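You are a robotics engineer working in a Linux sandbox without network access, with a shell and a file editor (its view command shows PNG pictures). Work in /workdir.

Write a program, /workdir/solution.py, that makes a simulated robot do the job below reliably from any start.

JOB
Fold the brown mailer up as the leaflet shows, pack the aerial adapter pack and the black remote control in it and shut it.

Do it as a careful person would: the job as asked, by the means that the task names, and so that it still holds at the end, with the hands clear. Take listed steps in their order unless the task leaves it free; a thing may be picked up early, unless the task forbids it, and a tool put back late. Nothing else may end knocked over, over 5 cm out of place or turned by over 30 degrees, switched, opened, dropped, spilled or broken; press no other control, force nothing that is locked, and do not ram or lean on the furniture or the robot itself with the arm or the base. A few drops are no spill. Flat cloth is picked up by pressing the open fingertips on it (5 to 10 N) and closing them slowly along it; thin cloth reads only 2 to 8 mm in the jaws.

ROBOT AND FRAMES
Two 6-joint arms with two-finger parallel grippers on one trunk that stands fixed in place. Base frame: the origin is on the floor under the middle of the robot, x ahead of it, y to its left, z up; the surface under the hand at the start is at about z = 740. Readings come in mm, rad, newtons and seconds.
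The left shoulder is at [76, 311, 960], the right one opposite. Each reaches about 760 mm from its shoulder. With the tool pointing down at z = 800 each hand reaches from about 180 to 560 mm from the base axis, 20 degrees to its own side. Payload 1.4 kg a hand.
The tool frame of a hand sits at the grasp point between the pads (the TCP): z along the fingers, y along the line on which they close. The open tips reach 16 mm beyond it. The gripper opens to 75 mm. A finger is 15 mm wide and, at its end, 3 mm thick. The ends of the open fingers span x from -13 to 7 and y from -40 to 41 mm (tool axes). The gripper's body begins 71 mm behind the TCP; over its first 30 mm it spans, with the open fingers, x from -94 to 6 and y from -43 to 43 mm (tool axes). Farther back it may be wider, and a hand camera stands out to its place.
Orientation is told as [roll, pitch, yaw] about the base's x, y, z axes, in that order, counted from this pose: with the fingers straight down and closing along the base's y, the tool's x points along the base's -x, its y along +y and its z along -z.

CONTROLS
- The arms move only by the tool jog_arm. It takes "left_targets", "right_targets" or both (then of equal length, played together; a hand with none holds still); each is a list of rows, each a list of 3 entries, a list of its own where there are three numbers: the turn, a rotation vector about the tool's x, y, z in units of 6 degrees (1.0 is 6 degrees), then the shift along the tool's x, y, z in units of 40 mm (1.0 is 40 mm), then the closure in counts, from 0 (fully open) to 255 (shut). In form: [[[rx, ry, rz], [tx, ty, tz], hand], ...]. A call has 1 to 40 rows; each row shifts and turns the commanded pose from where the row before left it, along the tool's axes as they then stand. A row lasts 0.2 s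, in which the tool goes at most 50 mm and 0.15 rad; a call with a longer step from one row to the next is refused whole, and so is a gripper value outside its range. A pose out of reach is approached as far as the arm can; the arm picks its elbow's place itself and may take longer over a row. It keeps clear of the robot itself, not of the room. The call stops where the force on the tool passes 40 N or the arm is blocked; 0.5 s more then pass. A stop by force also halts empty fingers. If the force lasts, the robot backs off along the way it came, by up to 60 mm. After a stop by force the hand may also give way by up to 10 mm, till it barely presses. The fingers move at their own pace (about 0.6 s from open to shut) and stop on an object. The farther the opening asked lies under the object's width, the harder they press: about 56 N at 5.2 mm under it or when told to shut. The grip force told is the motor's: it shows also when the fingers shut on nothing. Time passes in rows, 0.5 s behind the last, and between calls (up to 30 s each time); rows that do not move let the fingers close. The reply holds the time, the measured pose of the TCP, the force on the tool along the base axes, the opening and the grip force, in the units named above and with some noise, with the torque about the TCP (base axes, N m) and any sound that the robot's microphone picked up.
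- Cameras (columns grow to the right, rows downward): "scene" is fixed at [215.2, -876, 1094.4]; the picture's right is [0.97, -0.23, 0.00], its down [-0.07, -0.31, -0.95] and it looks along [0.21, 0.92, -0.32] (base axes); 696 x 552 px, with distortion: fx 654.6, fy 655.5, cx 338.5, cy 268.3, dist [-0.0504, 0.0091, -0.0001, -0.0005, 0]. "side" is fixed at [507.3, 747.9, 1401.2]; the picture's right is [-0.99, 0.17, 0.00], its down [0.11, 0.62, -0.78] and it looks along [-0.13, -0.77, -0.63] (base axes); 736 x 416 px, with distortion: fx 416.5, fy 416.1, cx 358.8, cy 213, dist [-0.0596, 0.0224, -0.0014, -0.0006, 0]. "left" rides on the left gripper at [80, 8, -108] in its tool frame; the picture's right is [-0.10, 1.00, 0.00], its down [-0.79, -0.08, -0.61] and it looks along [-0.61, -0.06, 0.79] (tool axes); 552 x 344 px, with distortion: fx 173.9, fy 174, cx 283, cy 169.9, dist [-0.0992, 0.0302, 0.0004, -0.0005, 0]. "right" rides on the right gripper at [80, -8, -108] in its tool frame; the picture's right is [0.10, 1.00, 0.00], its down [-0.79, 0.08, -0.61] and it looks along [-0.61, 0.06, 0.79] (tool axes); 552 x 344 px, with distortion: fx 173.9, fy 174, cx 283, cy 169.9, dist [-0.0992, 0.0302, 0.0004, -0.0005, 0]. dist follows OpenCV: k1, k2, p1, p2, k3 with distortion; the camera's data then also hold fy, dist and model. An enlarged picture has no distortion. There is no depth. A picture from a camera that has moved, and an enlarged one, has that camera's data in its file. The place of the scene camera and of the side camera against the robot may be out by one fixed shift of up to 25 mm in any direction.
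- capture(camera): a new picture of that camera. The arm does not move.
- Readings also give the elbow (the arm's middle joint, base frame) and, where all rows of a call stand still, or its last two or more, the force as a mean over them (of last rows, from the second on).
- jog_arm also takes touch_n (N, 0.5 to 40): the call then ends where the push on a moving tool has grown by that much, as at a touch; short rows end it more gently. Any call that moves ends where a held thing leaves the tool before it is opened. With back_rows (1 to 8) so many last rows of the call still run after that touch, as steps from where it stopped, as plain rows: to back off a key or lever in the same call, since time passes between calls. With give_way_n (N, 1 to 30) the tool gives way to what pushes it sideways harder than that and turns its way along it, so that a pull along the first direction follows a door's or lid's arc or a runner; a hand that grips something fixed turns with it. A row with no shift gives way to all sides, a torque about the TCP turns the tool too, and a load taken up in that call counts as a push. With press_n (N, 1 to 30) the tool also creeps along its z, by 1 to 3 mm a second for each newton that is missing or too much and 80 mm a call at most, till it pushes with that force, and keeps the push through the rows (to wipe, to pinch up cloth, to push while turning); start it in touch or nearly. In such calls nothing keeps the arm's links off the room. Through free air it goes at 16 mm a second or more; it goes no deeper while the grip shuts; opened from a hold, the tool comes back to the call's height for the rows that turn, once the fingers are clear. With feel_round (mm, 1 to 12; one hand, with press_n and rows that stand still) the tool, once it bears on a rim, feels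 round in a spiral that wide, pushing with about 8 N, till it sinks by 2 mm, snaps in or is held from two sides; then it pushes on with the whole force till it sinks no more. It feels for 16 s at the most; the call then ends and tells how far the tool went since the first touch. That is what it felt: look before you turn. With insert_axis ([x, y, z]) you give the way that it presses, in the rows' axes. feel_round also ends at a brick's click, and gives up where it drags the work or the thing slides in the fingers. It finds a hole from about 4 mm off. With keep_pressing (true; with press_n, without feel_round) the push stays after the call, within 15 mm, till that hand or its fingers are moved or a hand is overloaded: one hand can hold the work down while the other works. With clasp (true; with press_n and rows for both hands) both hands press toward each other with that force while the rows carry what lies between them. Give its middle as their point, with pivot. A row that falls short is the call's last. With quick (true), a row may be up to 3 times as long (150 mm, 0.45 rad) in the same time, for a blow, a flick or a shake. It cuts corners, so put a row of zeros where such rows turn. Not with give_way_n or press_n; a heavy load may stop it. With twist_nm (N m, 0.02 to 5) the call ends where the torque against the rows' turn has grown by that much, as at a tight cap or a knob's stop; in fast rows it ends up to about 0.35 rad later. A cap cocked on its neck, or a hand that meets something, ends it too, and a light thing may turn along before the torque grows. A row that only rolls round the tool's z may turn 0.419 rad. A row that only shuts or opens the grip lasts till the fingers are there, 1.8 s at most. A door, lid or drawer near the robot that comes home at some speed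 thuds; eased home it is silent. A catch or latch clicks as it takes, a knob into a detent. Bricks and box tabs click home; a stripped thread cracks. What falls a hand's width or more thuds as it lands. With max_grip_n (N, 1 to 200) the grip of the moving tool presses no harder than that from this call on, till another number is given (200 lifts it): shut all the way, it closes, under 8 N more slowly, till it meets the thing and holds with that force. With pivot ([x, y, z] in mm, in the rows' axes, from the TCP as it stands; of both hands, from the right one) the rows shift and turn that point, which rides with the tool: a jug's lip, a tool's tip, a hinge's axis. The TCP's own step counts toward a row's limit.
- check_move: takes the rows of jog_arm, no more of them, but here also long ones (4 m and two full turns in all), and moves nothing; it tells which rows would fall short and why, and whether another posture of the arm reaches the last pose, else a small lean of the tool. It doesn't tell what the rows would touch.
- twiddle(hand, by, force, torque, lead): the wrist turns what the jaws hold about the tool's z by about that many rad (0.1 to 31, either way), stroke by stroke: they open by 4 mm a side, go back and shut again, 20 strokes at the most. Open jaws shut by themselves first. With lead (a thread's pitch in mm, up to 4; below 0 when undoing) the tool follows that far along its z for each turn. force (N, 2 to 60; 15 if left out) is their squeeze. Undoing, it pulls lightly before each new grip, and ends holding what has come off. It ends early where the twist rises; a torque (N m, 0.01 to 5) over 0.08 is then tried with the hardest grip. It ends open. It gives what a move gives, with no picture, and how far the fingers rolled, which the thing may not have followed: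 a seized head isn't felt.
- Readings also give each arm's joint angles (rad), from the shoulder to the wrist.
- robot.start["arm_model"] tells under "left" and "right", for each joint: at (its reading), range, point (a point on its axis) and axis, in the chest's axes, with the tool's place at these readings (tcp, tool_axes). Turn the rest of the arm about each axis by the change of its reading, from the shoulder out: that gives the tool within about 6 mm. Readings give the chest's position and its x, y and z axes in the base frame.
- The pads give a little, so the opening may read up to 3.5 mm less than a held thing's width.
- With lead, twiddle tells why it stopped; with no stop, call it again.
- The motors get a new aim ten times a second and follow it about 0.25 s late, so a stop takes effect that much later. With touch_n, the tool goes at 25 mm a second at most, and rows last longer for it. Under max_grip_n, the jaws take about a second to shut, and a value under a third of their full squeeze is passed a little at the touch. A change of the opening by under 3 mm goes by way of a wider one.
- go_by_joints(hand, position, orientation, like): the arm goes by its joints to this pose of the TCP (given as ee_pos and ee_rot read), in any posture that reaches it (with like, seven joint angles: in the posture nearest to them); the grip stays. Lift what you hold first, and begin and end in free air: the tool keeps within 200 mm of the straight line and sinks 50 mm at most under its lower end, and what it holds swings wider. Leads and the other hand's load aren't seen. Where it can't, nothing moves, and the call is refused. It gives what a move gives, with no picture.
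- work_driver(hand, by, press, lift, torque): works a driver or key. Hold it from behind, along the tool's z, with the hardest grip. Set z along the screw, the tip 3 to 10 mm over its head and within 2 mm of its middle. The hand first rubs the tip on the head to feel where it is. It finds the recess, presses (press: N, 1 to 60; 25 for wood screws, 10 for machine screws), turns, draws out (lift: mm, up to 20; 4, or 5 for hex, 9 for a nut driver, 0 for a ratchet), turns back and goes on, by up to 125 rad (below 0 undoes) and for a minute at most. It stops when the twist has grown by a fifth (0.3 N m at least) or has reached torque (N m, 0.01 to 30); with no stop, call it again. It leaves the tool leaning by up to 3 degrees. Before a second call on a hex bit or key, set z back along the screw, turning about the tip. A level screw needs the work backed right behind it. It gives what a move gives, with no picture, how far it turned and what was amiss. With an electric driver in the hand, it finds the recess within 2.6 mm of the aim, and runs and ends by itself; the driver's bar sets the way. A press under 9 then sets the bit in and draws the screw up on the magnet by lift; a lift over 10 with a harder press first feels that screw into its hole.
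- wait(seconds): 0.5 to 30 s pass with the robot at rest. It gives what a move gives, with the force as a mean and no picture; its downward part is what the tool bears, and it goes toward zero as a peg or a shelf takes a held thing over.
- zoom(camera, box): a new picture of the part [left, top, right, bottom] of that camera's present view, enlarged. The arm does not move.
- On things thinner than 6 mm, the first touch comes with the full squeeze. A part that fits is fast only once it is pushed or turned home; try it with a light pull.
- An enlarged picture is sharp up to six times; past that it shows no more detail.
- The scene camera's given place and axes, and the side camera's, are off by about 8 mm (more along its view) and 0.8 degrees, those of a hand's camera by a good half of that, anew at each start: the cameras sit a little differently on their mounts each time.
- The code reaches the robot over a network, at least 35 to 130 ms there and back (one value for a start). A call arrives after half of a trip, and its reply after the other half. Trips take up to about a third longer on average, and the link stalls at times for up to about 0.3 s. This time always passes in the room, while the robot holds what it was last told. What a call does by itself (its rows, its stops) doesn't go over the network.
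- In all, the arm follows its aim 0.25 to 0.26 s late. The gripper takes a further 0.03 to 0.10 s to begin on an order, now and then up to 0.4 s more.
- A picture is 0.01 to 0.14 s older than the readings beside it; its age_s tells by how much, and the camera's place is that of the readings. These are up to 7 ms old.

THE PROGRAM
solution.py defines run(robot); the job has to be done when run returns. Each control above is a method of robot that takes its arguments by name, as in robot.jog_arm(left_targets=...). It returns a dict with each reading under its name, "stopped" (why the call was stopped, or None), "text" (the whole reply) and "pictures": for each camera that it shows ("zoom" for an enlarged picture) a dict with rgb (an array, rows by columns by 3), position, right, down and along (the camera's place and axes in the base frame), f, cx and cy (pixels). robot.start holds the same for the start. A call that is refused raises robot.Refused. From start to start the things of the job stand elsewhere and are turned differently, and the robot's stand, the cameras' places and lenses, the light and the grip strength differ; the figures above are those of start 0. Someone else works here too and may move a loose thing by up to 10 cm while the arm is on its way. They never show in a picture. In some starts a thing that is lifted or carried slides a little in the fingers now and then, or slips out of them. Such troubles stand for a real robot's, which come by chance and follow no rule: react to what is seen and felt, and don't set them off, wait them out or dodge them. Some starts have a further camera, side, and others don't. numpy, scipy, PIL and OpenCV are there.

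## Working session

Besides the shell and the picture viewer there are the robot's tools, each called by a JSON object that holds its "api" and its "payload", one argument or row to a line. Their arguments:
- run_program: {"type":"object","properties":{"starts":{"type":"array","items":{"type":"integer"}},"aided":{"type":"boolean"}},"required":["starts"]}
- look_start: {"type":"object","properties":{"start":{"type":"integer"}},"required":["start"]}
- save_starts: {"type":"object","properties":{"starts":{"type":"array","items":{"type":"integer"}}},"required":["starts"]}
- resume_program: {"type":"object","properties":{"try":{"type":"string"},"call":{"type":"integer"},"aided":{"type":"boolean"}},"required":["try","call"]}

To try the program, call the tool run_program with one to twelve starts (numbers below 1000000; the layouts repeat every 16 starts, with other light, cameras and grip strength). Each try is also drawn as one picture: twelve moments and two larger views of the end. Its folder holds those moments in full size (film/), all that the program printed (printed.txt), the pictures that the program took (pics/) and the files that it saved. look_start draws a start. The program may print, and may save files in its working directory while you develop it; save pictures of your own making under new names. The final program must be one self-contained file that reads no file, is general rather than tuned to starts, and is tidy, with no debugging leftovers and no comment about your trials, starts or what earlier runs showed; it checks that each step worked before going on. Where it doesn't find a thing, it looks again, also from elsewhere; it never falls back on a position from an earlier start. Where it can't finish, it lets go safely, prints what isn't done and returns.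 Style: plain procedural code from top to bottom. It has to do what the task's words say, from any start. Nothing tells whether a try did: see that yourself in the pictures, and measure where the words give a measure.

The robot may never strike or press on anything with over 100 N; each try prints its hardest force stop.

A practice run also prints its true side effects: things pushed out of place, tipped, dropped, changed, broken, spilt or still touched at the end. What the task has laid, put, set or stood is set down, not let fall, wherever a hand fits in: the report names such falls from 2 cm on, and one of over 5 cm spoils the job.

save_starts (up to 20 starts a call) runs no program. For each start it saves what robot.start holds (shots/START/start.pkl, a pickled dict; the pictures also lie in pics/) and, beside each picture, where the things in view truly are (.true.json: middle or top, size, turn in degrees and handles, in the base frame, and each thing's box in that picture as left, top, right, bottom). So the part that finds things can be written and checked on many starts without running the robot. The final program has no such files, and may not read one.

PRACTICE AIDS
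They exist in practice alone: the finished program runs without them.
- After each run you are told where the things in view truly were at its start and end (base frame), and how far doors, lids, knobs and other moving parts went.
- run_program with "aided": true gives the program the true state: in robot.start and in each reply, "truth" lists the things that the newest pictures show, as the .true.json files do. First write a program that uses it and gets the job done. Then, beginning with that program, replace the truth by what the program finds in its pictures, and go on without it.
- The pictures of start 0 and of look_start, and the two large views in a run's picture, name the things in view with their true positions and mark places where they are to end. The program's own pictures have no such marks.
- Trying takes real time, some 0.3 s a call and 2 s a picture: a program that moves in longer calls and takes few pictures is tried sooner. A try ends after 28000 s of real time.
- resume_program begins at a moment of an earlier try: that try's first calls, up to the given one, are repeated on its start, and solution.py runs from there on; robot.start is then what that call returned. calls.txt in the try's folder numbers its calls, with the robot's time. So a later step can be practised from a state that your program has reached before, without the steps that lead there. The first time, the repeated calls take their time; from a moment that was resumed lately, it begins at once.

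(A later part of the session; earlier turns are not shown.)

```bash
cd /workdir && cat src/a_geom.py src/b_motion.py
```

```text
import re
from contextlib import suppress
from itertools import product

import numpy as np
import cv2
from scipy.spatial.transform import Rotation

# ---------------------------------------------------------------- frames

HANDS = ("left", "right")
SIDE = {"left": 1, "right": -1}
OTHER = {"left": "right", "right": "left"}
TABLE = 740.0
DOWN = np.diag([-1.0, 1.0, -1.0])


def vec(*a):
    return np.array(a, float)


def unit(v):
    v = np.asarray(v, float)
    return v / np.linalg.norm(v)


def rot(rv):
    return cv2.Rodrigues(np.asarray(rv, float))[0]


def rotvec(R):
    return Rotation.from_matrix(R).as_rotvec()


def rot_z(deg):
    return rot([0, 0, np.radians(deg)])


def frame(R=np.eye(3), p=(0, 0, 0)):
    T = np.eye(4)
    T[:3, :3] = R
    T[:3, 3] = p
    return T


def inv(T):
    return frame(T[:3, :3].T, -T[:3, :3].T @ T[:3, 3])


def apply(T, P):
    return np.asarray(P, float) @ T[:3, :3].T + T[:3, 3]


def turn_about(point, axis, rad):
    R = rot(np.asarray(axis, float) * rad)
    return frame(R, point - R @ point)


def twist(x):
    return frame(rot(x[3:6]), x[:3])


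def blend(A, B, t):
    R = A[:3, :3] @ rot(t * rotvec(A[:3, :3].T @ B[:3, :3]))
    return frame(R, A[:3, 3] + t * (B[:3, 3] - A[:3, 3]))


def gap(A, B):
    return np.linalg.norm(A[:3, 3] - B[:3, 3]), np.linalg.norm(rotvec(A[:3, :3].T @ B[:3, :3]))


def yaw_of(T):
    return np.degrees(np.arctan2(T[1, 0], T[0, 0]))


def wrap(deg):
    return (deg + 180.0) % 360.0 - 180.0


# ---------------------------------------------------------------- the mailer
# Its frame: u along the floor's long side, v from the front wall to the lid, w up from the table.

CARD = 3.0


def mirrored(half):
    return half + [(-u, v) for u, v in half[::-1]]


def make_panels():
    """name: (parent, a point on the crease, the crease's axis, outline in the flat blank)"""
    notch = [(11.2, -119.4), (9.7, -113.8), (5.6, -109.7), (0.1, -108.4)]
    tuck = [(77.2, 229), (77.2, 263.5), (75.2, 272.4), (70.3, 279.2), (63.3, 283.7), (55, 285.3)]
    panels = {
        "floor": (None, None, None, mirrored([(93.3, -56.5), (93.3, 56.5)])),
        "front": ("floor", (0, -56.5), (-1, 0), mirrored([(90.2, -56.5), (90.2, -119.4)] + notch)),
        "back": ("floor", (0, 56.5), (1, 0), mirrored([(90.2, 56.5), (90.2, 119.4)])),
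        "lid": ("back", (0, 119.4), (1, 0), mirrored([(82, 119.4), (82, 229)])),
        "tuck": ("lid", (0, 229), (1, 0), mirrored(tuck)),
    }
    ear = [(90.2, 59.8), (138.7, 59.8), (142.3, 63.6), (142.3, 101.6), (117.7, 115.3), (90.2, 117.2)]
    outer = [(93.3, 56.3), (99.3, 57.8), (156.3, 57.8)]
    inner = [(163.2, 53.6), (223.5, 50.7), (223.5, 40.6), (226.5, 38.6), (226.5, 20.8), (223.5, 18.8)]
    wing = [(82, 122), (90.2, 123.2), (100, 127.4), (109.2, 134.2), (117.8, 143), (135.2, 168.2),
            (135.2, 203), (82, 222)]
    for s, tag in ((1, "+"), (-1, "-")):
        def side(points):
            return [(s * u, v) for u, v in points]

        def both(points):
            return side(points + [(u, -v) for u, v in points[::-1]])
        axis = (0, -s)
        panels["front ear" + tag] = ("front", (s * 90.0, 0), axis, side([(u, -v) for u, v in ear]))
        panels["back ear" + tag] = ("back", (s * 90.0, 0), axis, side(ear))
        panels["outer" + tag] = ("floor", (s * 93.3, 0), axis, both(outer))
        panels["top" + tag] = ("outer" + tag, (s * 156.3, 0), axis, both([(156.3, 53.8), (163.2, 53.6)]))
        panels["inner" + tag] = ("top" + tag, (s * 163.2, 0), axis, both(inner))
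        panels["wing" + tag] = ("lid", (s * 82.0, 0), axis, side(wing))
    return panels


PANELS = make_panels()
SLOTS = [[(s * 84.6, t * 18.0), (s * 89.2, t * 18.0), (s * 89.2, t * 41.7), (s * 84.6, t * 41.7)]
         for s in (1, -1) for t in (1, -1)]


def panel_frames(angles):
    """Where each panel is, in the mailer's frame, with the creases at these angles (degrees)."""
    out = {}
    for name, (parent, point, axis, _) in PANELS.items():
        if parent is None:
            out[name] = np.eye(4)
        else:
            hinge = turn_about(vec(*point, CARD / 2), vec(*axis, 0), np.radians(angles.get(name, 0.0)))
            out[name] = out[parent] @ hinge
    return out


# ---------------------------------------------------------------- the arms

JOINTS = [0, 1, 3, 4, 5, 6]


def arm_chain(start, hand):
    m = start["arm_model"][hand]
    chest = vec(*start["chest position"])
    return {"at": np.array(m["at"])[JOINTS], "range": np.array(m["range"])[JOINTS],
            "point": np.array(m["point"])[JOINTS] + chest,
            "axis": np.array([unit(m["axis"][j]) for j in JOINTS]),
            "tool": frame(Rotation.from_matrix(np.array(m["tool_axes"]).T).as_matrix(), m["tcp"] + chest)}


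def forward(chain, q):
    """The tool's pose, and the joints' points and axes, at the joint angles q."""
    T = np.eye(4)
    points, axes = [], []
    for j in range(6):
        points.append(T[:3, :3] @ chain["point"][j] + T[:3, 3])
        axes.append(T[:3, :3] @ chain["axis"][j])
        T = T @ turn_about(chain["point"][j], chain["axis"][j], q[j] - chain["at"][j])
    return T @ chain["tool"], np.array(points), np.array(axes)


def inverse(chain, goal, q, limited=True):
    """Joint angles near q for the pose, and by how much (mm) they miss it."""
    q = np.array(q, float)
    for _ in range(60):
        T, points, axes = forward(chain, q)
        e = np.r_[goal[:3, 3] - T[:3, 3], 200 * rotvec(goal[:3, :3] @ T[:3, :3].T)]
        if np.linalg.norm(e) < 0.02:
            break
        J = np.vstack([np.cross(axes, T[:3, 3] - points).T, 200 * axes.T])
        step = np.linalg.solve(J.T @ J + 20 * np.eye(6), J.T @ e)
        q += step * min(1.0, 0.4 / np.abs(step).max())
        if limited:
            q = np.clip(q, chain["range"][:, 0], chain["range"][:, 1])
    return q, np.linalg.norm(e)


def read_pose(reply, hand):
    R = Rotation.from_euler("xyz", reply[hand + "_ee_rot"]).as_matrix() @ DOWN
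    return frame(R, reply[hand + "_ee_pos"])


def read_joints(reply, hand):
    return np.array(reply[hand + "_joint angles"])[JOINTS]

# ---------------------------------------------------------------- moving
# Poses are true ones unless they are called aims: an aim is what the arm has to be told, and would read.


class Trouble(Exception):
    """A step did not work and the job cannot go on."""


S = {}


def begin(robot):
    S.clear()
    S.update(robot=robot, last=robot.start, aim={}, grip={}, chain={}, error={}, usual={}, q={},
             loaded=None, clicks=0, angles={}, sightings=[], places=[], things={}, size={}, slipped=set())
    for hand in HANDS:
        S["chain"][hand] = arm_chain(robot.start, hand)
        S["aim"][hand] = read_pose(robot.start, hand)
        S["q"][hand] = read_joints(robot.start, hand)
        S["grip"][hand] = 0
        S["error"][hand] = np.zeros(15)
        S["usual"][hand] = inverse(S["chain"][hand], own_side(hand, 350, 150, 800), S["q"][hand])[0]


def true_pose(hand, q, e):
    """The tool's pose at the joint readings q. The errors e: joints, camera mount, the arm's stand."""
    return frame(p=e[12:15]) @ forward(S["chain"][hand], q + e[:6])[0]


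def where(hand):
    q = read_joints(S["last"], hand)
    return true_pose(hand, q, S["error"][hand]) @ inv(forward(S["chain"][hand], q)[0]) @ read_pose(S["last"], hand)


def fingertip(hand):
    return apply(where(hand), (0, 0, 16))


def aimed(hand):
    q = inverse(S["chain"][hand], S["aim"][hand], S["q"][hand], limited=False)[0]
    return true_pose(hand, q, S["error"][hand])


def joints_for(hand, T, q):
    """The joint readings near q at which the tool stands at T, and by how much (mm) they miss it."""
    e = S["error"][hand]
    q, miss = inverse(S["chain"][hand], frame(p=-e[12:15]) @ T, q + e[:6], limited=False)
    return q - e[:6], miss


def within_range(hand, q):
    low, high = S["chain"][hand]["range"].T
    return np.clip(q, low + 0.02, high - 0.02)


def room_from_body(T):
    """How much nearer to the robot the tool could be before its camera or its palm met the base."""
    camera, palm = apply(T, (88, 0, -120)), apply(T, [(x, y, -80) for x in (-94, 6) for y in (-43, 43)])
    return min(camera[0] - 183 + 2 * max(0, camera[2] - 875), (palm[:, 0] - 165 + 2 * np.maximum(0, palm[:, 2] - 900)).min())


def aims_for(hand, poses):
    q, out = S["q"][hand], []
    for T in poses:
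        q, miss = joints_for(hand, T, q)
        if miss + 40 * np.abs(q - within_range(hand, q)).max() > 3:
            raise Trouble(f"the {hand} hand does not reach {np.round(T[:3, 3])}")
        aim = forward(S["chain"][hand], within_range(hand, q))[0]
        out.append(frame(p=(max(0, -room_from_body(aim)), 0, 0)) @ aim)
    return out


STIFFNESS = vec(70, 70, 56, 9.2, 9.5, 9.2) * 1000


def pressing(hand, T, force, point=(0, 0, 16), most=0.15):
    """The pose to ask of the soft arm so that it stands at T and exerts this force (N) with a point of the tool.
    No large joint is asked to give way by more than `most` (rad): the arm would count as blocked."""
    q = joints_for(hand, T, S["q"][hand])[0]
    P, points, axes = forward(S["chain"][hand], q)
    give = np.cross(axes, apply(P, point) - points) @ np.asarray(force, float) / STIFFNESS
    return true_pose(hand, q + give * most / max(most, np.abs(give[:3]).max()), S["error"][hand])


def counts(opening):
    return int(np.clip(round(255 * (1 - opening / 75.0)), 0, 255))


def row_between(A, B, grip):
    D = inv(A) @ B
    return [(rotvec(D[:3, :3]) / np.radians(6)).tolist(), (D[:3, 3] / 40).tolist(), int(grip)]


def pieces(A, B, mm, rad):
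    d, a = gap(A, B)
    return max(1, int(np.ceil(max(d / mm, a / rad))))


def keep(reply):
    S["last"] = reply
    S["clicks"] += str(reply.get("heard")).count("click")
    S["q"] = {hand: read_joints(reply, hand) for hand in HANDS}
    return reply


def stay(hand):
    """A stop leaves the arm's aim unknown, so this sets it to where the arm stands."""
    position, orientation, joints = (list(S["last"][hand + k]) for k in ("_ee_pos", "_ee_rot", "_joint angles"))
    S["aim"][hand] = read_pose(S["last"], hand)
    with suppress(S["robot"].Refused):
        keep(S["robot"].go_by_joints(hand=hand, position=position, orientation=orientation, like=joints))


def send(aims, grips=None, jolts=1, **options):
    """Plays equally long lists of aims (one a row) on one hand or both. Returns why it ended early, or None.
    A stop slackens both arms, so a hand that only holds takes up its aim again. Both hands go on where it was only
    card giving way between the jaws, and after as many other stops as `jolts` allows."""
    n, done, grips = len(next(iter(aims.values()))), 0, grips or {}
    while done < n:
        before, rows = dict(S["aim"]), {hand + "_targets": [] for hand in aims}
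        for i in range(done, min(n, done + 40)):
            for hand, poses in aims.items():
                S["grip"][hand] = grips[hand][min(i, len(grips[hand]) - 1)] if hand in grips else S["grip"][hand]
                rows[hand + "_targets"].append(row_between(S["aim"][hand], poses[i], S["grip"][hand]))
                S["aim"][hand] = poses[i]
        reply = keep(S["robot"].jog_arm(**rows, **options))
        why = reply["stopped"]
        for hand in HANDS:
            short = [v for k, v in reply.items() if k.startswith(hand + " hand out of reach")]
            if reply["stopped"] or short:
                stay(hand)
                why = why or short[0]
        if not why:
            done += 40
            continue
        say("   stop:", why[:110], "clicks", S["clicks"])
        jolts -= "held thing left" not in why
        slack = not S["loaded"] and jolts >= 0 and re.search(r"stopped in row (\d+)", why)
        wanted = {hand: before[hand] for hand in HANDS if hand not in aims}
        if slack:
            done += int(slack[1])
            wanted.update({hand: aims[hand][min(done, n) - 1] for hand in aims})
            S["grip"].update({hand: grips[hand][min(done, len(grips[hand])) - 1] for hand in grips})
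        m = max([pieces(S["aim"][hand], T, 15, 0.1) for hand, T in wanted.items()], default=0)
        back = {hand: [blend(S["aim"][hand], T, (j + 1) / m) for j in range(m)] for hand, T in wanted.items()}
        again = m > (not slack) and send(back, jolts=0)
        if again or not slack:
            return again or why
    return None


def move(paths, mm=40.0, rad=0.13, opening=None, rest=0, **options):
    """Takes hands through lists of poses on straight lines, at `mm` a row, in step with each other.
    An opening is one number, or one for each pose."""
    at = {hand: aimed(hand) for hand in paths}
    poses, grips = {hand: [] for hand in paths}, {hand: [] for hand in opening or {}}
    for i in range(max(len(p) for p in paths.values())):
        to = {hand: p[min(i, len(p) - 1)] for hand, p in paths.items()}
        n = max(pieces(at[hand], to[hand], mm, rad) for hand in paths)
        for hand in paths:
            poses[hand] += [blend(at[hand], to[hand], (j + 1) / n) for j in range(n)]
        for hand in grips:
            span = [opening[hand]] * 2 if np.isscalar(opening[hand]) else (opening[hand][max(i - 1, 0)], opening[hand][i])
            grips[hand] += [counts(x) for x in np.linspace(*span, n + 1)[:-1]]
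        at = to
    return send({hand: aims_for(hand, poses[hand] + rest * poses[hand][-1:]) for hand in paths}, grips, **options)


def jaws(hand, opening, rows=2, **options):
    """Opens or shuts a hand that stands still. Returns the opening that it reads then."""
    send({hand: rows * [S["aim"][hand]]}, {hand: [counts(opening)]}, **options)
    return S["last"][hand + "_width"]


def tool(p, yaw=0.0, lean=0.0, toward=0.0):
    """A tool pose: fin toward `yaw`, the fingers leaning by `lean` so that they point toward `toward`."""
    t = np.radians(toward)
    return frame(rot(np.radians(lean) * vec(np.sin(t), -np.cos(t), 0)) @ rot_z(yaw) @ DOWN, p)


def own_side(hand, x, out, z, yaw=0.0, lean=0.0, toward=90.0):
    """A pose on the hand's own side; its angles count from straight ahead toward the other hand."""
    s = SIDE[hand]
    return tool((x, s * out, z), -s * yaw, lean, -s * toward)


def raised(T, mm):
    return frame(p=(0, 0, mm)) @ T


def must(why):
    if why:
        raise Trouble(f"a move was cut short: {why}")


def reaches(hand, T):
    """Whether the hand gets to T with room to spare, in its joints and from the robot's body."""
    chain, q = S["chain"][hand], S["usual"][hand]
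    usual = forward(chain, q)[0]
    for t in (0.3, 0.6, 1.0):
        q, miss = joints_for(hand, blend(usual, T, t), q)
    room = np.abs(q - chain["range"].mean(1)) < np.ptp(chain["range"], axis=1) / 2 - 0.15
    return miss < 1 and room.all() and room_from_body(T) > 10 and forward(chain, q)[1][4, 0] > 195
```

```bash
cd /workdir && cat src/d_steps.py src/g_shut.py src/h_job.py
```

```text
# ---------------------------------------------------------------- finding and placing the blank

BLANK_MIDDLE = vec(0, 45, 0)
SURVEY = [(300, 330, 970, 0), (400, 170, 970, 0), (410, 135, 940, 90)]
GAUGING = [(330, 150, 820, 90), (380, 130, 810, 0, 60), (400, 110, 800, 0, 25, 0), (380, 110, 800, 90, 45)]


def both_look(*pose, opening=75):
    must(move({hand: [own_side(hand, *pose)] for hand in HANDS}, opening={hand: opening for hand in HANDS}, rest=1))
    return [look(hand) for hand in HANDS]


def find_blank(pics):
    B, match = spot_blank(pics)
    S["places"].append(vec(*B[:2, 3], yaw_of(B)))
    if match < 0.35 or not sight_blank(pics):
        raise Trouble("the flat mailer was not found")


def follow_blank():
    """Finds the flat blank again, near its last place or else anywhere."""
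    pics = both_look(350, 140, 900)
    B = search_mailer(pics, S["box"], {}, {})[0]
    S["places"].append(vec(*B[:2, 3], yaw_of(B)))
    if not sight_blank(pics):
        find_blank(pics + both_look(*SURVEY[0]))


def survey():
    """Finds the blank and gauges the arms on its outline. That counts only if it has lain still meanwhile."""
    for _ in range(3):
        S.update(sightings=[], places=[], error={hand: np.zeros(15) for hand in HANDS})
        pics = [pic for pose in SURVEY for pic in both_look(*pose)]
        find_blank(pics)
        for pose in GAUGING:
            sight_blank(both_look(*pose))
        follow_blank()
        mm, rad = gap(S["box"], flat_at(*S["places"][0])); say("survey", len(S["sightings"]), round(mm, 1), round(rad, 3), np.sqrt(np.mean(S["dbg"] ** 2)).round(2))
        if mm < 7 and rad < 0.04:
            break
    for pic in pics:
        pic["pose"] = camera_at(pic, S["error"][pic["hand"]])
    return pics


def leaflet_foot(pics):
    """How far ahead the leaflet's stand begins."""
    votes = []
    for pic in pics:
        light, warmth = (from_above(pic, pic[k], 0) for k in ("light", "warmth"))
        bare = (np.abs(warmth) < 0.08) & (np.abs(MAP[..., 0] - 470) < 130) & (np.abs(MAP[..., 1]) < 400)
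        if bare.sum() > 200:
            votes.append(np.maximum(light / np.median(light[bare]) - 1.18, warmth - 0.25).clip(-0.1, 0.1))
    blank = on_blank((MAP - S["box"][:2, 3]) @ S["box"][:2, :2]).astype(np.uint8)
    printed = (mean_vote(votes) > 0) & (MAP[..., 0] > 560) & (np.abs(MAP[..., 1]) < 200) & (cv2.dilate(blank, np.ones((7, 7))) == 0)
    parts = cv2.connectedComponentsWithStats(printed.astype(np.uint8))[2][1:]
    return min([MAP[top, 0, 0] for _, top, width, _, _ in parts if width * MAP_STEP > 80], default=620.0)


def drag_path(A, B, far):
    """Places for the blank from A to B on which it stays short of x = far."""
    far = max(far, apply(A, BLANK_EDGE)[:, 0].max())
    path = []
    for t in np.linspace(0, 1, 25):
        T = blend(A @ frame(p=BLANK_MIDDLE), B @ frame(p=BLANK_MIDDLE), t) @ frame(p=-BLANK_MIDDLE)
        T[0, 3] -= max(0, apply(T, BLANK_EDGE)[:, 0].max() - far)
        path.append(T)
    return path


def drag_spots(hand, path, far):
    """The points of the blank that the hand can follow along the path."""
    grid = np.stack(np.meshgrid(np.arange(-210, 211, 15.0), np.arange(-105, 271, 15.0)), -1).reshape(-1, 2)
    ring = 16 * np.array([(np.cos(a), np.sin(a)) for a in np.arange(8) * np.pi / 4])
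    grid = grid[on_blank(grid[:, None] + ring).all(1)]
    grid = np.c_[grid, np.zeros(len(grid))]
    x, y, _ = np.array([apply(T, grid) for T in path]).transpose(2, 0, 1)
    reach = np.hypot(x - 76, y - 311 * SIDE[hand])
    return grid[((x > 285) & (reach > 230) & (reach < 450) & (x < far - 70)).all(0)]


def drag_plan(goal, far):
    """A path toward the goal, and the points by which the hands lead the blank along it: two, as far apart as can be.
    Where both hands don't get to the blank, the nearer one draws it closer by its middle."""
    path = drag_path(S["box"], goal, far)
    while len(path) > 2:
        left, right = (drag_spots(hand, path, far) for hand in HANDS)
        apart = np.min([apply(T, left)[:, None, 1] - apply(T, right)[:, 1] for T in path], 0)
        if apart.size and apart.max() > 125:
            i, j = np.unravel_index(apart.argmax(), apart.shape)
            return path, {"left": left[i], "right": right[j]}
        path = path[:-2]
    middle = apply(S["box"], BLANK_MIDDLE)
    path = [frame(p=t * (apply(goal, BLANK_MIDDLE) - middle)) @ S["box"] for t in np.linspace(0, 0.6, 13)]
    hand = HANDS[int(middle[1] < 0)]
    spots = drag_spots(hand, path, far)
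    if not len(spots):
        raise Trouble("the flat mailer lies out of reach")
    return path, {hand: spots[np.linalg.norm(spots - BLANK_MIDDLE, axis=1).argmin()]}


def drag_pass(path, grips):
    def tips(T, hand):
        x, y, z = apply(T, grips[hand])
        return own_side(hand, x, SIDE[hand] * y, z + CARD, 0, 20) @ frame(p=(0, 0, -16))

    def poses(hand):
        track = np.array([apply(T, grips[hand]) for T in path])
        way = np.gradient(track, axis=0) * len(track)
        pull = 0.55 * way / np.maximum(12, np.linalg.norm(way, axis=1))[:, None] - (0, 0, 1)
        first, last = tips(path[0], hand), tips(path[-1], hand)
        return ([raised(first, 10), first, pressing(hand, first, (0, 0, -13))]
                + [pressing(hand, tips(T, hand), 13 * f) for T, f in zip(path, pull)][::2]
                + [pressing(hand, last, 13 * pull[-1]), last, raised(last, 30)])
    ready = {hand: [raised(tips(path[0], hand), 50) if hand in grips else own_side(hand, 330, 300, 960)] for hand in HANDS}
    must(move(ready, opening={hand: 0 for hand in HANDS}))
    if move({hand: poses(hand) for hand in grips}, mm=14, jolts=0):
        must(move({hand: [raised(where(hand), 40)] for hand in grips}, mm=20))


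def drag_blank(goal, far):
    """Slides the flat blank to its working place under the fingertips."""
    for _ in range(7):
        follow_blank(); note("blank", goal)
        d, a = gap(S["box"], goal)
        if d < 16 and a < 0.1:
            return
        path, grips = drag_plan(goal, far)
        drag_pass(path, grips)
        S["box"] = path[-1]; note(f"dragged {len(path)}")
    raise Trouble("the flat mailer could not be slid into place")


def relocate(doubts=None):
    """Looks at the mailer from both sides and fits its place anew. Of the angles listed for a crease in `doubts`,
    it finds the right one. Returns the angles of the creases, and the pictures."""
    pics = both_look(385, 215, 925, opening=0)
    B, angles = search_mailer(pics, S["box"], S["angles"], doubts or {})
    B, angles, share = fit_mailer(pics, B, angles, list(angles)); seen(pics, B, angles, share, doubts)
    if share < 0.45:
        pics += both_look(*SURVEY[0], opening=0)
        B, angles = search_mailer(pics, S["box"], S["angles"], doubts or {})
        B, angles, share = fit_mailer(pics, B, angles, list(angles)); seen(pics, B, angles, share, doubts)
    if share < 0.35:
        raise Trouble("the mailer was not found again")
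    S["box"] = B
    return angles, pics

# ---------------------------------------------------------------- shutting

LID_HINGE = (56.5, 64.4)
LID_LENGTH = 109.6


def on_tuck(u, lid, tuck, r, off):
    """The point r from the tuck flap's crease and `off` outside it."""
    a, b = np.radians((lid, lid + tuck))
    crease = LID_HINGE + LID_LENGTH * vec(-np.sin(a), np.cos(a))
    return vec(u, *(crease + r * vec(-np.sin(b), np.cos(b)) + off * vec(np.cos(b), np.sin(b))))


def pitched(T, point, angle):
    """The pose T turned toward the front wall, about a line along u through a point of the mailer's frame."""
    return S["box"] @ turn_about(vec(*point), vec(1, 0, 0), np.radians(angle)) @ inv(S["box"]) @ T


def wing_grip(u=50, v=0, w=137, lid=0):
    """The hand's pose at the lid's side edge, with the middle of its fingertips v behind the lid's plane."""
    return pitched(tip((u, LID_HINGE[0] + v, w), 0, 55, 180), (0, *LID_HINGE), lid)


def hold_lid(hand):
    """Pinches the lid over its flat wing."""
    S["flip"] = -SIDE[hand]
    pinch(hand, [wing_grip(215, -10, 160), wing_grip(160, -8, 125), wing_grip(57, -6, 125)], 60)
    must(move({hand: [wing_grip(57, 0, 125)]}, mm=10)); note("lid held")


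def fold_wing(hand):
    """Turns the wing in by a pinch, then squeezes it flat against the lid and keeps hold of both."""
    def turned(a, back=0):
        u, v = rot_z(-a)[:2, 0] * 26
        return tip((82 + u, LID_HINGE[0] + v, 122), 180 - a, 48, 180 - a) @ frame(p=(0, 0, -back))
    S["flip"] = -SIDE[hand]
    must(move({hand: [tip((200, 20, 170), 120, 45, 180), turned(0, 70), turned(0)]}, opening={hand: 55}, mm=25))
    if jaws(hand, 0, 4) < 1:
        raise Trouble("a wing of the lid could not be gripped")
    must(move({hand: [turned(a) for a in range(0, 126, 25)]}, rest=2)); note("wing turned")
    must(move({hand: [turned(a) for a in (100, 75)]}))
    jaws(hand, 40)
    around = [turned(75, 70), tip((190, 0, 170), 90, 45, 170), tip((190, 40, 150), 20, 50, 180), wing_grip(150, 5)]
    must(move({hand: around}, opening={hand: [40, 40, 70, 70]}, mm=30)); note("wing free")
    must(move({hand: [wing_grip(82, 3), wing_grip(45, 3)]}, mm=12)); note("swept")
    if jaws(hand, 0, 6) < 4:
        raise Trouble("a wing of the lid did not fold in")
    must(move({hand: [wing_grip()]}, mm=12)); note("wing squeezed")


def leave_wing(hand):
    """Opens away from the lid, so that the wing springs free, and draws out sideways."""
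    S["flip"] = -SIDE[hand]
    path = [wing_grip(), wing_grip(58, -27), wing_grip(150, -27), wing_grip(190, -15, 150)]
    must(move({hand: path}, mm=14, opening={hand: [0, 70, 70, 70]})); note("left wing")


def tuck_in(folder, holder):
    """One hand leads the lid down; the other creases the tuck flap and keeps it in till it is behind the front wall."""
    def led(lid, u=50, v=-2, w=135):
        S["flip"] = -1
        T = wing_grip(u, v, w, lid)
        S["flip"] = 1
        return T

    def given(lid):
        """How far the holder, and the mailer with it, stands off its place."""
        _, dv, dw = S["box"][:3, :3].T @ (fingertip(holder) - apply(led(lid), (0, 0, 16)))
        return frame(p=S["box"][:3, :3] @ (0, dv + dw * min(np.tan(np.radians(lid)), 1), 0))

    def at(lid, tuck, r, off=2):
        p = on_tuck(5, lid, tuck, r, off)
        return pitched(tip(p, 180, 25, 180), p, np.clip(lid + tuck - 135, 0, 28))

    def push(was, lid, tuck, aim, r, newtons):
        T = given(was) @ at(lid, aim, r)
        force = S["box"][:3, :3] @ rot((np.radians(lid + min(tuck + 6, 108)), 0, 0)) @ (0, -newtons, 0)
        braced = pressing(holder, led(lid), -0.6 * force, apply(inv(led(lid)) @ T, (0, 0, 16)))
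        must(move({folder: [pressing(folder, T, force)], holder: [pressing(holder, braced, (0, 0, -4))]}, mm=8, rad=0.08))
        _, v, w = apply(inv(given(lid) @ S["box"]), fingertip(folder)) - on_tuck(0, lid, 0, 0, 0)
        tuck = np.degrees(np.arctan2(-v, w)) % 360 - lid; note(f"lid {lid} tuck {tuck:.0f} r {np.hypot(v, w):.0f} {newtons:.1f}")
        return tuck
    S["box"] = flat_at(450, 25, -90)
    must(move({holder: [pressing(holder, led(a), (0, 0, -4)) for a in np.linspace(8, 46, 5)]}, mm=8, rad=0.08)); note("leaned")
    over = [tip((200, -20, 170), yaw, 45, 180) for yaw in (0, 90, 180)] + [tip((120, -45, 200), 180, 30, 180)]
    must(move({folder: over + [given(46) @ at(46, 0, 38, 25)]}, opening={folder: 0})); note("above tuck")
    tuck, newtons = 0, 5
    for _ in range(16):
        aim = min(tuck + 12, 120)
        tuck = push(46, 46, tuck, aim, 38, newtons)
        if tuck > 112:
            break
        newtons = min(newtons + np.clip((aim - tuck) / 8, -0.7, 1), 8)
    for was, lid, r in ((46, 53, 38), (53, 60, 36), (60, 66, 32), (66, 70, 28)):
        push(was, lid, 108, 120, r, newtons + 0.5)
    off = [given(70) @ T for T in (at(66, 105, 26), at(66, 85, 24, 6), at(62, 60, 30, 18))]
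    must(move({folder: off, holder: [pressing(holder, led(71), (0, 0, -6))]}, mm=10)); note("off tuck")
    top = given(70) @ tip(on_tuck(10, 70, 180, 24, -2), 180, 25, 180)
    must(move({folder: [raised(top, 25), top, pushing(folder, top, (0, 0, -7))]}, mm=12)); note("on top")
    jaws(holder, S["last"][holder + "_width"] + 5); note("opened")
    must(move({holder: [led(69, 100, 3, 145), led(66, 170, 20, 170)]}, mm=10)); note("out")


def press_lid(hand):
    """Presses the lid down till it lies level with the walls."""
    u, v, _ = apply(inv(S["box"]), fingertip(hand))
    for newtons in (3, 4.5, 6, 8, 10):
        must(move({hand: [pushing(hand, tip((u, v - 4, 66), 180, 25, 180), (0, 0, -newtons))]}, mm=6)); note(f"pressed {newtons}")
        height = fingertip(hand)[2] - TABLE
        if height < 67.5:
            break
    must(move({hand: [raised(where(hand), 90)]}, mm=12)); note("shut")
    if height > 73:
        raise Trouble("the lid does not go right down")

# ---------------------------------------------------------------- the job


def lay_out():
    pics = survey(); note("surveyed")
    S["foot"] = max(600, leaflet_foot(pics)); dump("survey", "", pics); say("foot", S["foot"])
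    S["things"] = {name: find_thing(name, pics) for name in THINGS}
    for name in THINGS:
        if in_the_way(name):
            park(name)


def fold_back():
    s = S["flip"] = 1 if S["box"][1, 1] > 0 else -1
    folder, holder = HANDS[::s]
    S["angles"].update({"back": 90, "lid": 0, "back ear+": -35, "back ear-": -35})
    found = {"back": 0}
    for _ in range(4):
        if found["back"] < 8:
            drag_blank(flat_at(min(400, S["foot"] - 242), -83 * s, 90 * s - 90), S["foot"] - 20); stage("placed")
        if found["back"] < 35:
            lift_lid(folder, holder)
        fold_back_wall(folder, holder, found["back"])
        found = relocate({"back": range(0, 105, 10), "lid": range(0, 91, 30)})[0]
        if found["back"] > 85 and found["lid"] < 3:
            return
    if found["back"] < 78 or found["lid"] > 12:
        raise Trouble("the back wall does not stay upright")


def fold_front():
    holder, folder = HANDS[::S["flip"]]
    S["angles"].update({"front": 88, "front ear+": -25, "front ear-": -25})
    angle = 0
    for _ in range(3):
        fold_front_wall(folder, holder, angle)
        angle = relocate({"front": (0, 20, 40, 88)})[0]["front"]; stage("front")
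        if angle > 50:
            turn_lid_away(folder)
            relocate()
            return
    raise Trouble("the front wall does not stay upright")


def fold_in_ears():
    for holder, tag in zip(HANDS, "+-"):
        ears = ("front ear" + tag, "back ear" + tag)
        S["angles"].update({ear: 92 for ear in ears})
        for _ in range(3):
            put_back()
            hold_front(holder, OTHER[holder])
            fold_ears(OTHER[holder])
            let_go(holder)
            found = relocate({ear: (-30, 92) for ear in ears})[0]
            if min(found[ear] for ear in ears) > 30:
                break
        else:
            raise Trouble("the ears do not stay folded in")


def fold_sides():
    for folder, tag in zip(HANDS, "-+"):
        holder, standing = OTHER[folder], False
        S["angles"].update({part + tag: 90 for part in ("outer", "top", "inner")})
        for _ in range(3):
            put_back()
            hold_front(holder, folder)
            if standing:
                must(move({folder: [behind_side(92)]}, mm=20))
            else:
                S["clicks"] = 0
            if standing or stand_side(folder, holder):
                roll_side(folder, holder)
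            else:
                must(move({folder: [at_side(170, 70, 60), at_side(230, 120, 40)]}, mm=20)); note("blocked")
            let_go(holder)
            found = relocate({"outer" + tag: range(0, 91, 15), "top" + tag: (0, 45, 90), "inner" + tag: (0, 45, 90)})[0]; stage("side" + tag)
            standing = found["outer" + tag] > 80
            if standing and S["clicks"] >= 2:
                break
        if not standing:
            raise Trouble("a side wall does not lock")


def pack_things():
    for name in THINGS:
        put_back()
        pack(name)


def shut():
    left, right = HANDS
    put_back()
    hold_lid(left)
    fold_wing(right)
    leave_wing(left)
    fold_wing(left)
    leave_wing(right); stage("wings")
    tuck_in(right, left)
    press_lid(right)
    S["angles"].update({"lid": 90, "tuck": 90, "wing+": 100, "wing-": 100})
    if relocate({"lid": range(0, 91, 10), "tuck": (45, 90)})[0]["lid"] < 75:
        raise Trouble("the lid does not stay shut")


def withdraw():
    """Sets down what a hand holds, opens both and lifts them clear."""
    for hand in HANDS:
        stay(hand)
    for hand in HANDS:
        with suppress(Trouble, S["robot"].Refused):
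            if S["loaded"] == hand:
                move({hand: [raised(where(hand), TABLE + 6 - fingertip(hand)[2])]}, mm=8, touch_n=6)
                S["loaded"] = None
            jaws(hand, S["last"][hand + "_width"] + 20, 3, max_grip_n=200)
            send({hand: [S["aim"][hand] @ frame(p=(0, 0, -mm)) for mm in range(15, 91, 15)]}, jolts=0)
        with suppress(Trouble, S["robot"].Refused):
            move({hand: [own_side(hand, 330, 330, 970)]}, mm=30)


STEPS = [("find and clear the mailer", lay_out), ("fold the back wall", fold_back), ("fold the front wall", fold_front),
         ("fold the ears in", fold_in_ears), ("roll the side walls", fold_sides), ("pack the things", pack_things),
         ("shut the lid", shut)]


def run(robot):
    begin(robot)
    for i, (_, step) in enumerate(STEPS):
        try:
            step(); stage(step.__name__)
        except (Trouble, robot.Refused) as trouble:
            failed(trouble)
            withdraw()
            print(f"Stopped, as {trouble}. Not done: {', '.join(name for name, _ in STEPS[i:])}.")
            return
    print("The mailer is folded, packed and shut.")
```

```bash
cd /workdir && cat src/e_fold.py; cat w/ends.py
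```

```text
# ---------------------------------------------------------------- folding
# Places and directions are in the mailer's frame here, mirrored in u while S["flip"] is -1.

WORK = flat_at(392, 0, -90)


def tip(p, yaw, lean, toward, opening=0, pitch=0):
    """The tool's pose with its fingertips at p; with an opening, the one that lies away from `toward`.
    A pitch turns it about the line of the jaws, so that the fin rises."""
    if S["flip"] < 0:
        p, yaw, toward = (-p[0], p[1], p[2]), 180 - yaw, 180 - toward
    R = tool((0, 0, 0), yaw, lean, toward)[:3, :3] @ rot((0, -np.radians(pitch), 0))
    return S["box"] @ frame(R, p - R @ vec(0, -np.sign(R[:, 1] @ rot_z(toward)[:, 0]) * opening / 2, 16))


def pushing(hand, T, force):
    return pressing(hand, T, S["box"][:3, :3] @ (vec(S["flip"], 1, 1) * force))


def pinned(hand, u, v, yaw, lean, toward, force=(0, 0, -9)):
    """The poses by which a shut hand comes down on the card and holds it."""
    T = tip((u, v, CARD + 2), yaw, lean, toward)
    return [frame(p=(0, 0, 25)) @ T, T, pushing(hand, T, force)]


def on_flap(hinge, out, r, angle, off=0.0):
    """The point r from a crease, `off` behind the flap that lay toward `out` and is turned up by `angle`."""
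    a, d = np.radians(angle), rot_z(out)[:, 0]
    return vec(*hinge, CARD / 2) + d * (r * np.cos(a) + off * np.sin(a)) + vec(0, 0, r * np.sin(a) - off * np.cos(a))


def edge_lift(hand, panel, spot, out, yaw, angle, push, bend, follow=1.0, pitch=0):
    """The poses by which a finger's pad takes a flat panel up by its edge, which faces `out` at `spot`, and those
    by which it lets go. It pushes against the edge with `push` N; `bend` N across the panel make its crease give."""
    n = rot_z(out)[:, 0]

    def turned(a):
        return turn_about(vec(*PANELS[panel][1], CARD / 2), vec(*PANELS[panel][2], 0), np.radians(a))

    def at(a, off, up=0.0):
        return tip(apply(turned(a), vec(*spot, CARD / 2 + up) + off * n), yaw, 5 - a * follow, out + 180, 62, pitch)

    def bearing(a, inward, up):
        return pushing(hand, at(a, -1), turned(a)[:3, :3] @ (vec(0, 0, up) - inward * n))
    path = [at(0, 14, 18), at(0, 12, -8), at(0, -10, -8), bearing(0, push / 2, -6), bearing(0, push, -6)]
    path += [bearing(angle * t, push, min(bend + 2, 20 * t)) for t in (0.03, 0.08, 0.15, 0.25, 0.4, 0.6, 0.8, 1.0)]
    return path, [at(angle - 3, 8), at(angle - 8, 25)]


def wall_push(hand, s, u, a, newtons):
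    """The pose in which a finger pushes on the back wall (s = 1) or the front wall (s = -1), turned up by a."""
    r, lean = np.interp(a, (90, 130), (50, 51)), np.interp(a, (20, 60, 90, 135, 175), (62, 72, 68, 50, 36))
    along = on_flap((0, 0), 90 * s, 0, np.interp(a, (20, 100, 130, 155), (20, 100, 150, 176)), -newtons) - (0, 0, CARD / 2)
    return pushing(hand, tip(on_flap((u, 56.5 * s), 90 * s, r, a, 4), 0, lean, -90 * s), along)


def raise_wall(hand, s, u, first):
    must(move({hand: [wall_push(hand, s, u, a, 4.5) for a in np.linspace(first, 120, 9)]}, mm=10)); note("at 120")
    move({hand: [wall_push(hand, s, u, 128, 4.5), wall_push(hand, s, u, 136, 8)]}, mm=12); note("at 136")


def overbend_wall(hand, s, u):
    """Presses a wall down over the floor so far that it springs back to upright."""
    move({hand: [wall_push(hand, s, u, a, f) for a, f in ((144, 13), (152, 17), (160, 22), (168, 26))]}, mm=12, rest=10); note("over")
    must(move({hand: [wall_push(hand, s, u, a, 0) for a in range(150, 69, -16)] + [tip((u, 135 * s, 60), 0, 60, -90 * s)]}, mm=18))


def lift_lid(folder, holder):
    """Takes the flat lid up by its wing's edge, so that it stays a little off the table."""
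    lift, leave = edge_lift(folder, "lid", (-98, 216.3), 110, 20, 29, 11, 2)
    hold = pinned(holder, -52, 95, 0, 48, 90, (-1, 3, -24))
    must(move({holder: [raised(hold[0], 30)], folder: [raised(lift[0], 30)]}, opening={holder: 0, folder: 62}))
    must(move({holder: hold}, mm=20))
    must(move({folder: lift[:5]}, mm=10)); note("push")
    must(move({folder: lift[5:]}, mm=8)); note("up")
    must(move({folder: leave + [tip((-60, 310, 90), 0, 10, -90)]}, mm=25))
    must(move({holder: hold[1::-1]}, mm=25))


def fold_back_wall(folder, holder, angle):
    """Folds the back wall up from `angle`. A flat one is first drawn up by the lid. The fingertip passes low under the
    tuck flap's crease, where it would catch, and lifts close to the lid's crease, or that one would give instead."""
    hold = pinned(holder, -15, -26, 0, 55, 90, (0, 1, -22))
    if angle < 35:
        start = [tip((0, 320, 70), 0, 30, -90), tip((0, 320, 40), 0, 55, -90), tip((0, 305, 10), 0, 55, -90)]
        under = [(272, 10, 55), (250, 20, 68), (212, 34, 76), (186, 70, 82), (152, 48, 82), (144, 44, 80)]
        arc = ((40, 100, 80), (55, 103, 80), (70, 105, 80), (85, 106, 80), (98, 106, 80), (70, 103, 80), (50, 98, 78), (44, 48, 72))
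        under += [(*on_flap((0, 56.5), 90, r, a)[1:], lean) for a, r, lean in arc]
    else:
        start = [tip((0, 310, 100), 0, 45, -90), tip((0, 290, 55), 0, 72, -90)]
        under = [(160, 45, 75), (*on_flap((0, 56.5), 90, 50, angle, 15)[1:], 72)]
    must(move({holder: hold, folder: start}, mm=20, opening={holder: 0, folder: 0})); note("held")
    must(move({folder: [tip((0, v, w), 0, lean, -90) for v, w, lean in under]}, mm=14)); note("under")
    raise_wall(folder, 1, 0, max(angle, 50))
    overbend_wall(folder, 1, 0)
    must(move({holder: hold[1::-1] + [tip((0, -100, 80), 0, 50, 90)]}, mm=25)); note("back")


def fold_front_wall(folder, holder, angle):
    """Folds the front wall up from `angle`. To get a finger under a flat one, the holder tips the mailer by its lid."""
    def tilting(a, v=70):
        return tip(apply(turn_about(vec(0, 56.5, 0), vec(-1, 0, 0), np.radians(a)), (0, v, 205)), 0, 35, 0)
    over = [tip((0, 200, 150), 0, 30, -90), tip((0, 160, 250), 0, 42, 0), tip((0, 20, 250), 0, 42, 0), tilting(0, 20)]
    must(move({holder: over, folder: [tip((52, -170, 60), 0, 55, 90)]}, opening={holder: 0, folder: 0})); note("over")
    if angle < 25:
        must(move({holder: [tilting(a) for a in (0, 12, 24)]}, mm=12)); note("tilt")
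        must(move({folder: [tip((52, -150, 14), 0, 60, 90), tip((52, -97, 12), 0, 60, 90)]}, mm=15))
        must(move({holder: [tilting(12), tilting(0), tilting(0, 10)]}, mm=15))
        S["box"] = S["box"] @ frame(p=(0, 10, 0))
    hold = pinned(holder, -50, 22, -10, 16, 30, (0, -1, -25))
    must(move({holder: [raised(hold[0], 60)] + hold}, mm=15)); note("held")
    raise_wall(folder, -1, 52, max(angle - 10, 25))
    over = [tip((-50, 10, 90), 0, 15, 0), tip((-15, 10, 180), 0, 32, -20), tip((0, 20, 255), 0, 42, -10), tip((0, 180, 255), 0, 42, 0)]
    must(move({holder: hold[1::-1] + over + [own_side(holder, 330, 300, 960)]}, mm=30)); note("lifted")
    overbend_wall(folder, -1, 52); note("front")


def pinch(hand, poses, opening):
    """Comes in along poses of the mailer's frame and shuts the jaws on card. Where it gets none, it looks again."""
    poses = [inv(S["box"]) @ T for T in poses]
    for _ in range(3):
        path = [S["box"] @ T for T in poses]
        must(move({hand: path[:2]}, opening={hand: opening}, mm=35))
        must(move({hand: path[2:]}, mm=18))
        if jaws(hand, 0, 3) > 1:
            return
        jaws(hand, opening); note("missed")
        must(move({hand: path[::-1]}, mm=25))
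        relocate()
    raise Trouble("the mailer could not be gripped")


def carry(hand, goal, fin):
    """Slides the mailer to `goal` by its front wall."""
    pinch(hand, [tip((0, v, w), fin, 0, 0) for v, w in ((-110, 110), (-56.5, 85), (-56.5, 33))], 55); note("pinch")
    held, grip = inv(S["box"]) @ where(hand), inv(S["box"]) @ tip((0, -56.5, 33), fin, 0, 0)
    path = [raised(blend(S["box"], goal, t) @ grip, 2) for t in np.linspace(0, 1, 6)]
    must(move({hand: path}, mm=20, rad=0.07))
    B = where(hand) @ inv(held)
    S["box"] = flat_at(*B[:2, 3], yaw_of(B)); note("carried")
    jaws(hand, 45)
    must(move({hand: [tip((0, -56.5, 85), fin, 0, 0)]}, mm=25))


def turn_lid_away(hand):
    """Turns the mailer in two grips till its front wall faces the robot."""
    s = S["flip"] = SIDE[OTHER[hand]]
    must(move({OTHER[hand]: [own_side(OTHER[hand], 330, 300, 960)]}))
    carry(hand, flat_at(WORK[0, 3], -50 * s, -90 + 35 * s), 0)
    must(move({hand: [own_side(hand, 300, 210, 860, yaw) for yaw in (-40, 40, 120)]}))
    carry(hand, WORK, 180)
    must(move({hand: [own_side(hand, 310, 150, 860, 90), own_side(hand, 340, 220, 880)]}))


def put_back():
    """Slides the mailer back to its working place if it has strayed."""
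    for _ in range(3):
        mm, rad = gap(S["box"], WORK)
        if mm < 28 and rad < 0.14:
            return
        hand = HANDS[int(S["box"][1, 3] < 0)]
        S["flip"] = SIDE[OTHER[hand]]
        must(move({OTHER[hand]: [own_side(OTHER[hand], 330, 300, 960)], hand: [own_side(hand, 300, 210, 860, 120)]}))
        carry(hand, WORK, 180)
        must(move({hand: [own_side(hand, 310, 150, 860, 90), own_side(hand, 340, 220, 880)]}))
        relocate()
    raise Trouble("the mailer could not be slid into place")


def wall_grip(tilt=0, shift=(0, 0, 0)):
    """The holder's pose on the front wall, with the folder's side of the mailer tilted up."""
    return tip(apply(turn_about(vec(-93, 0, 0), vec(0, -1, 0), np.radians(tilt)), vec(-54, -56.5, 41) + shift), 0, 38 + tilt, 0)


def hold_front(holder, folder):
    """The holder pinches the front wall and presses the mailer down by it."""
    S["flip"] = SIDE[holder]
    must(move({folder: [tip((210, 0, 120), 60, 40, 180)]}, opening={folder: 0}))
    pinch(holder, [wall_grip(0, shift) for shift in ((-70, -35, 95), (-12, -20, 55), (-3, -20, 10), (0, 0, 0))], 55)
    must(move({holder: [pushing(holder, wall_grip(), (0, 0, -16))]}, mm=15)); note("held")


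def let_go(holder):
    must(move({holder: [wall_grip()]}, mm=15))
    jaws(holder, 40)
    must(move({holder: [wall_grip(0, (-12, 0, 55)), wall_grip(0, (-140, 0, 95))]}, mm=25)); note("let go")


def fold_ears(folder):
    """Folds both ears on the folder's side in, nearly flat against their walls. The back ear is pushed low down
    at first: a higher push would turn its wall instead."""
    def back(e, r=38, off=7):
        u, v = rot_z(-e)[:2, :2] @ (r, off)
        w, yaw, lean, toward = (np.interp(e, (40, 100, 165), x) for x in ((11, 24, 28), (88, 40, 20), (58, 46, 46), (180, 158, 132)))
        return tip((90 + u, 56.5 + v, w), yaw, lean, toward)

    def front(e, r=38, off=7):
        u, v = rot_z(-e)[:2, :2] @ (r, off)
        return tip((90 + u, -56.5 - v, 28), 20, 45, np.interp(e, (0, 90, 165), (170, 183, 202)))
    up = frame(p=(0, 0, 25))
    for at in (back, front):
        must(move({folder: [up @ at(-10, 95, 20), up @ at(-40, 60, 20), at(-40, 50, 18)]}, mm=30))
        must(move({folder: [at(e) for e in range(-40, 211, 25)]}, mm=14, rest=4)); note("flat")
        must(move({folder: [at(e) for e in (170, 140, 110)] + [at(100, 40, 25), up @ at(100, 50, 70)]}, mm=18)); note("ear")
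    must(move({folder: [tip((200, -20, 110), 60, 40, 180)]}, mm=25))


def at_side(u, w, lean, opening=0, v=-30, pitch=10):
    return tip((u, v, w), 90, lean, 180, opening, pitch)


def behind_side(angle):
    """The folder's pose behind the side wall when that is turned up by `angle`."""
    a = np.radians(angle)
    return at_side(93.3 + 78 * np.cos(a), 1.5 + 78 * np.sin(a), 60, 0, 35 * a - 37, 19 * a + 6)


def stand_side(folder, holder):
    """Pushes the back wall upright, gets a finger under the side wall while the holder tilts the mailer, and stands
    it up. Tells whether it got there."""
    behind = [tip(p, 90, 67, 180) for p in ((190, 50, 50), (160, 92, 32), (76, 92, 32), (76, 64, 35), (76, 82, 35), (165, 82, 35))]
    must(move({folder: behind[:3]}, mm=30))
    must(move({folder: [behind[3], pushing(folder, behind[3], (0, -3, 0))]}, mm=12, rest=2)); note("upright")
    must(move({folder: behind[4:] + [at_side(255, 50, 55, v=0), at_side(255, 25, 55)]}, mm=30))
    must(move({holder: [wall_grip(), wall_grip(9, (0, 0, 4))]}, mm=15, rad=0.05)); note("tilted")
    must(move({folder: [at_side(250, 10, 58), at_side(185, 10, 58)]}, mm=20)); note("under")
    must(move({holder: [wall_grip(), pushing(holder, wall_grip(), (0, 0, -16))]}, mm=15, rad=0.05)); note("down")
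    must(move({folder: [behind_side(a) for a in range(12, 93, 10)]}, mm=12)); note("stands")
    return np.linalg.norm(fingertip(folder) - apply(behind_side(92), (0, 0, 16))) < 14


def press_side(hand):
    palm = at_side(90, 12, 0, 0, 25, 47)
    move({hand: [pressing(hand, palm, (0, 0, -f), (6, 0, -71)) for f in (0, 10, 20, 28)]}, mm=6, rest=4, jolts=0); note(f"palm {S['clicks']}")
    must(move({hand: [palm]}, mm=15))


def roll_side(folder, holder):
    """Rolls the inner half of a standing side wall over the ears, squeezes the two halves together and presses on
    them with the palm till both tabs have clicked into the floor's slots. One more press takes them right home."""
    must(move({folder: [at_side(130, 22, 60, 75, 20, 38)]}, mm=12, opening={folder: 75}))
    roll = ((94, 24, 60, 75), (94, 22, 45, 70), (94, 21, 32, 58), (94, 20, 18, 44), (94, 20, 6, 32), (93, 22, 0, 22), (93, 22, 0, 22))
    path = [pushing(folder, at_side(*r, 22, 42), (0, 0, -f)) for r, f in zip(roll, (0, 2, 4, 4, 4, 2, 0))]
    must(move({folder: path}, mm=12, rad=0.09, opening={folder: [r[3] for r in roll]})); note("rolled")
    must(move({holder: [wall_grip()]}, mm=15))
    for _ in range(4):
        for _ in range(3):
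            width = jaws(folder, 5, 1)
            if width < 10.5:
                break
        note("squeezed")
        jaws(folder, 14, 1)
        jaws(folder, width + 0.5, 3); note("gripped")
        press_side(folder)
        if S["clicks"] >= 2:
            press_side(folder)
            break
        jaws(folder, 22, 1)
        must(move({folder: [path[-1]]}, mm=12))
    jaws(folder, 30, 1)
    must(move({folder: [at_side(90, 90, 0, 0, 15, 40), at_side(200, 120, 25)]}, mm=25)); note("seated")
import sys,glob
from PIL import Image,ImageDraw
ds=sorted(glob.glob(f'/workdir/runs/{sys.argv[1]}_start*'))
M=Image.new('RGB',(4*400,((len(ds)+3)//4)*400))
for i,d in enumerate(ds):
    L=sorted(glob.glob(d+'/pics/*_left.png'));R=sorted(glob.glob(d+'/pics/*_right.png'))
    x,y=(i%4)*400,(i//4)*400
    M.paste(Image.open(R[-2]).convert('RGB').crop((300,40,552,290)).resize((200,200)),(x,y))
    M.paste(Image.open(L[-2]).convert('RGB').crop((0,40,252,290)).resize((200,200)),(x+200,y))
    M.paste(Image.open(R[-1]).convert('RGB').crop((300,40,552,290)).resize((200,200)),(x,y+200))
    M.paste(Image.open(L[-1]).convert('RGB').crop((0,40,252,290)).resize((200,200)),(x+200,y+200))
    ImageDraw.Draw(M).text((x+4,y+4),d.split('start')[-1],fill=(255,255,0))
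M.save('/workdir/w/m.png')
```

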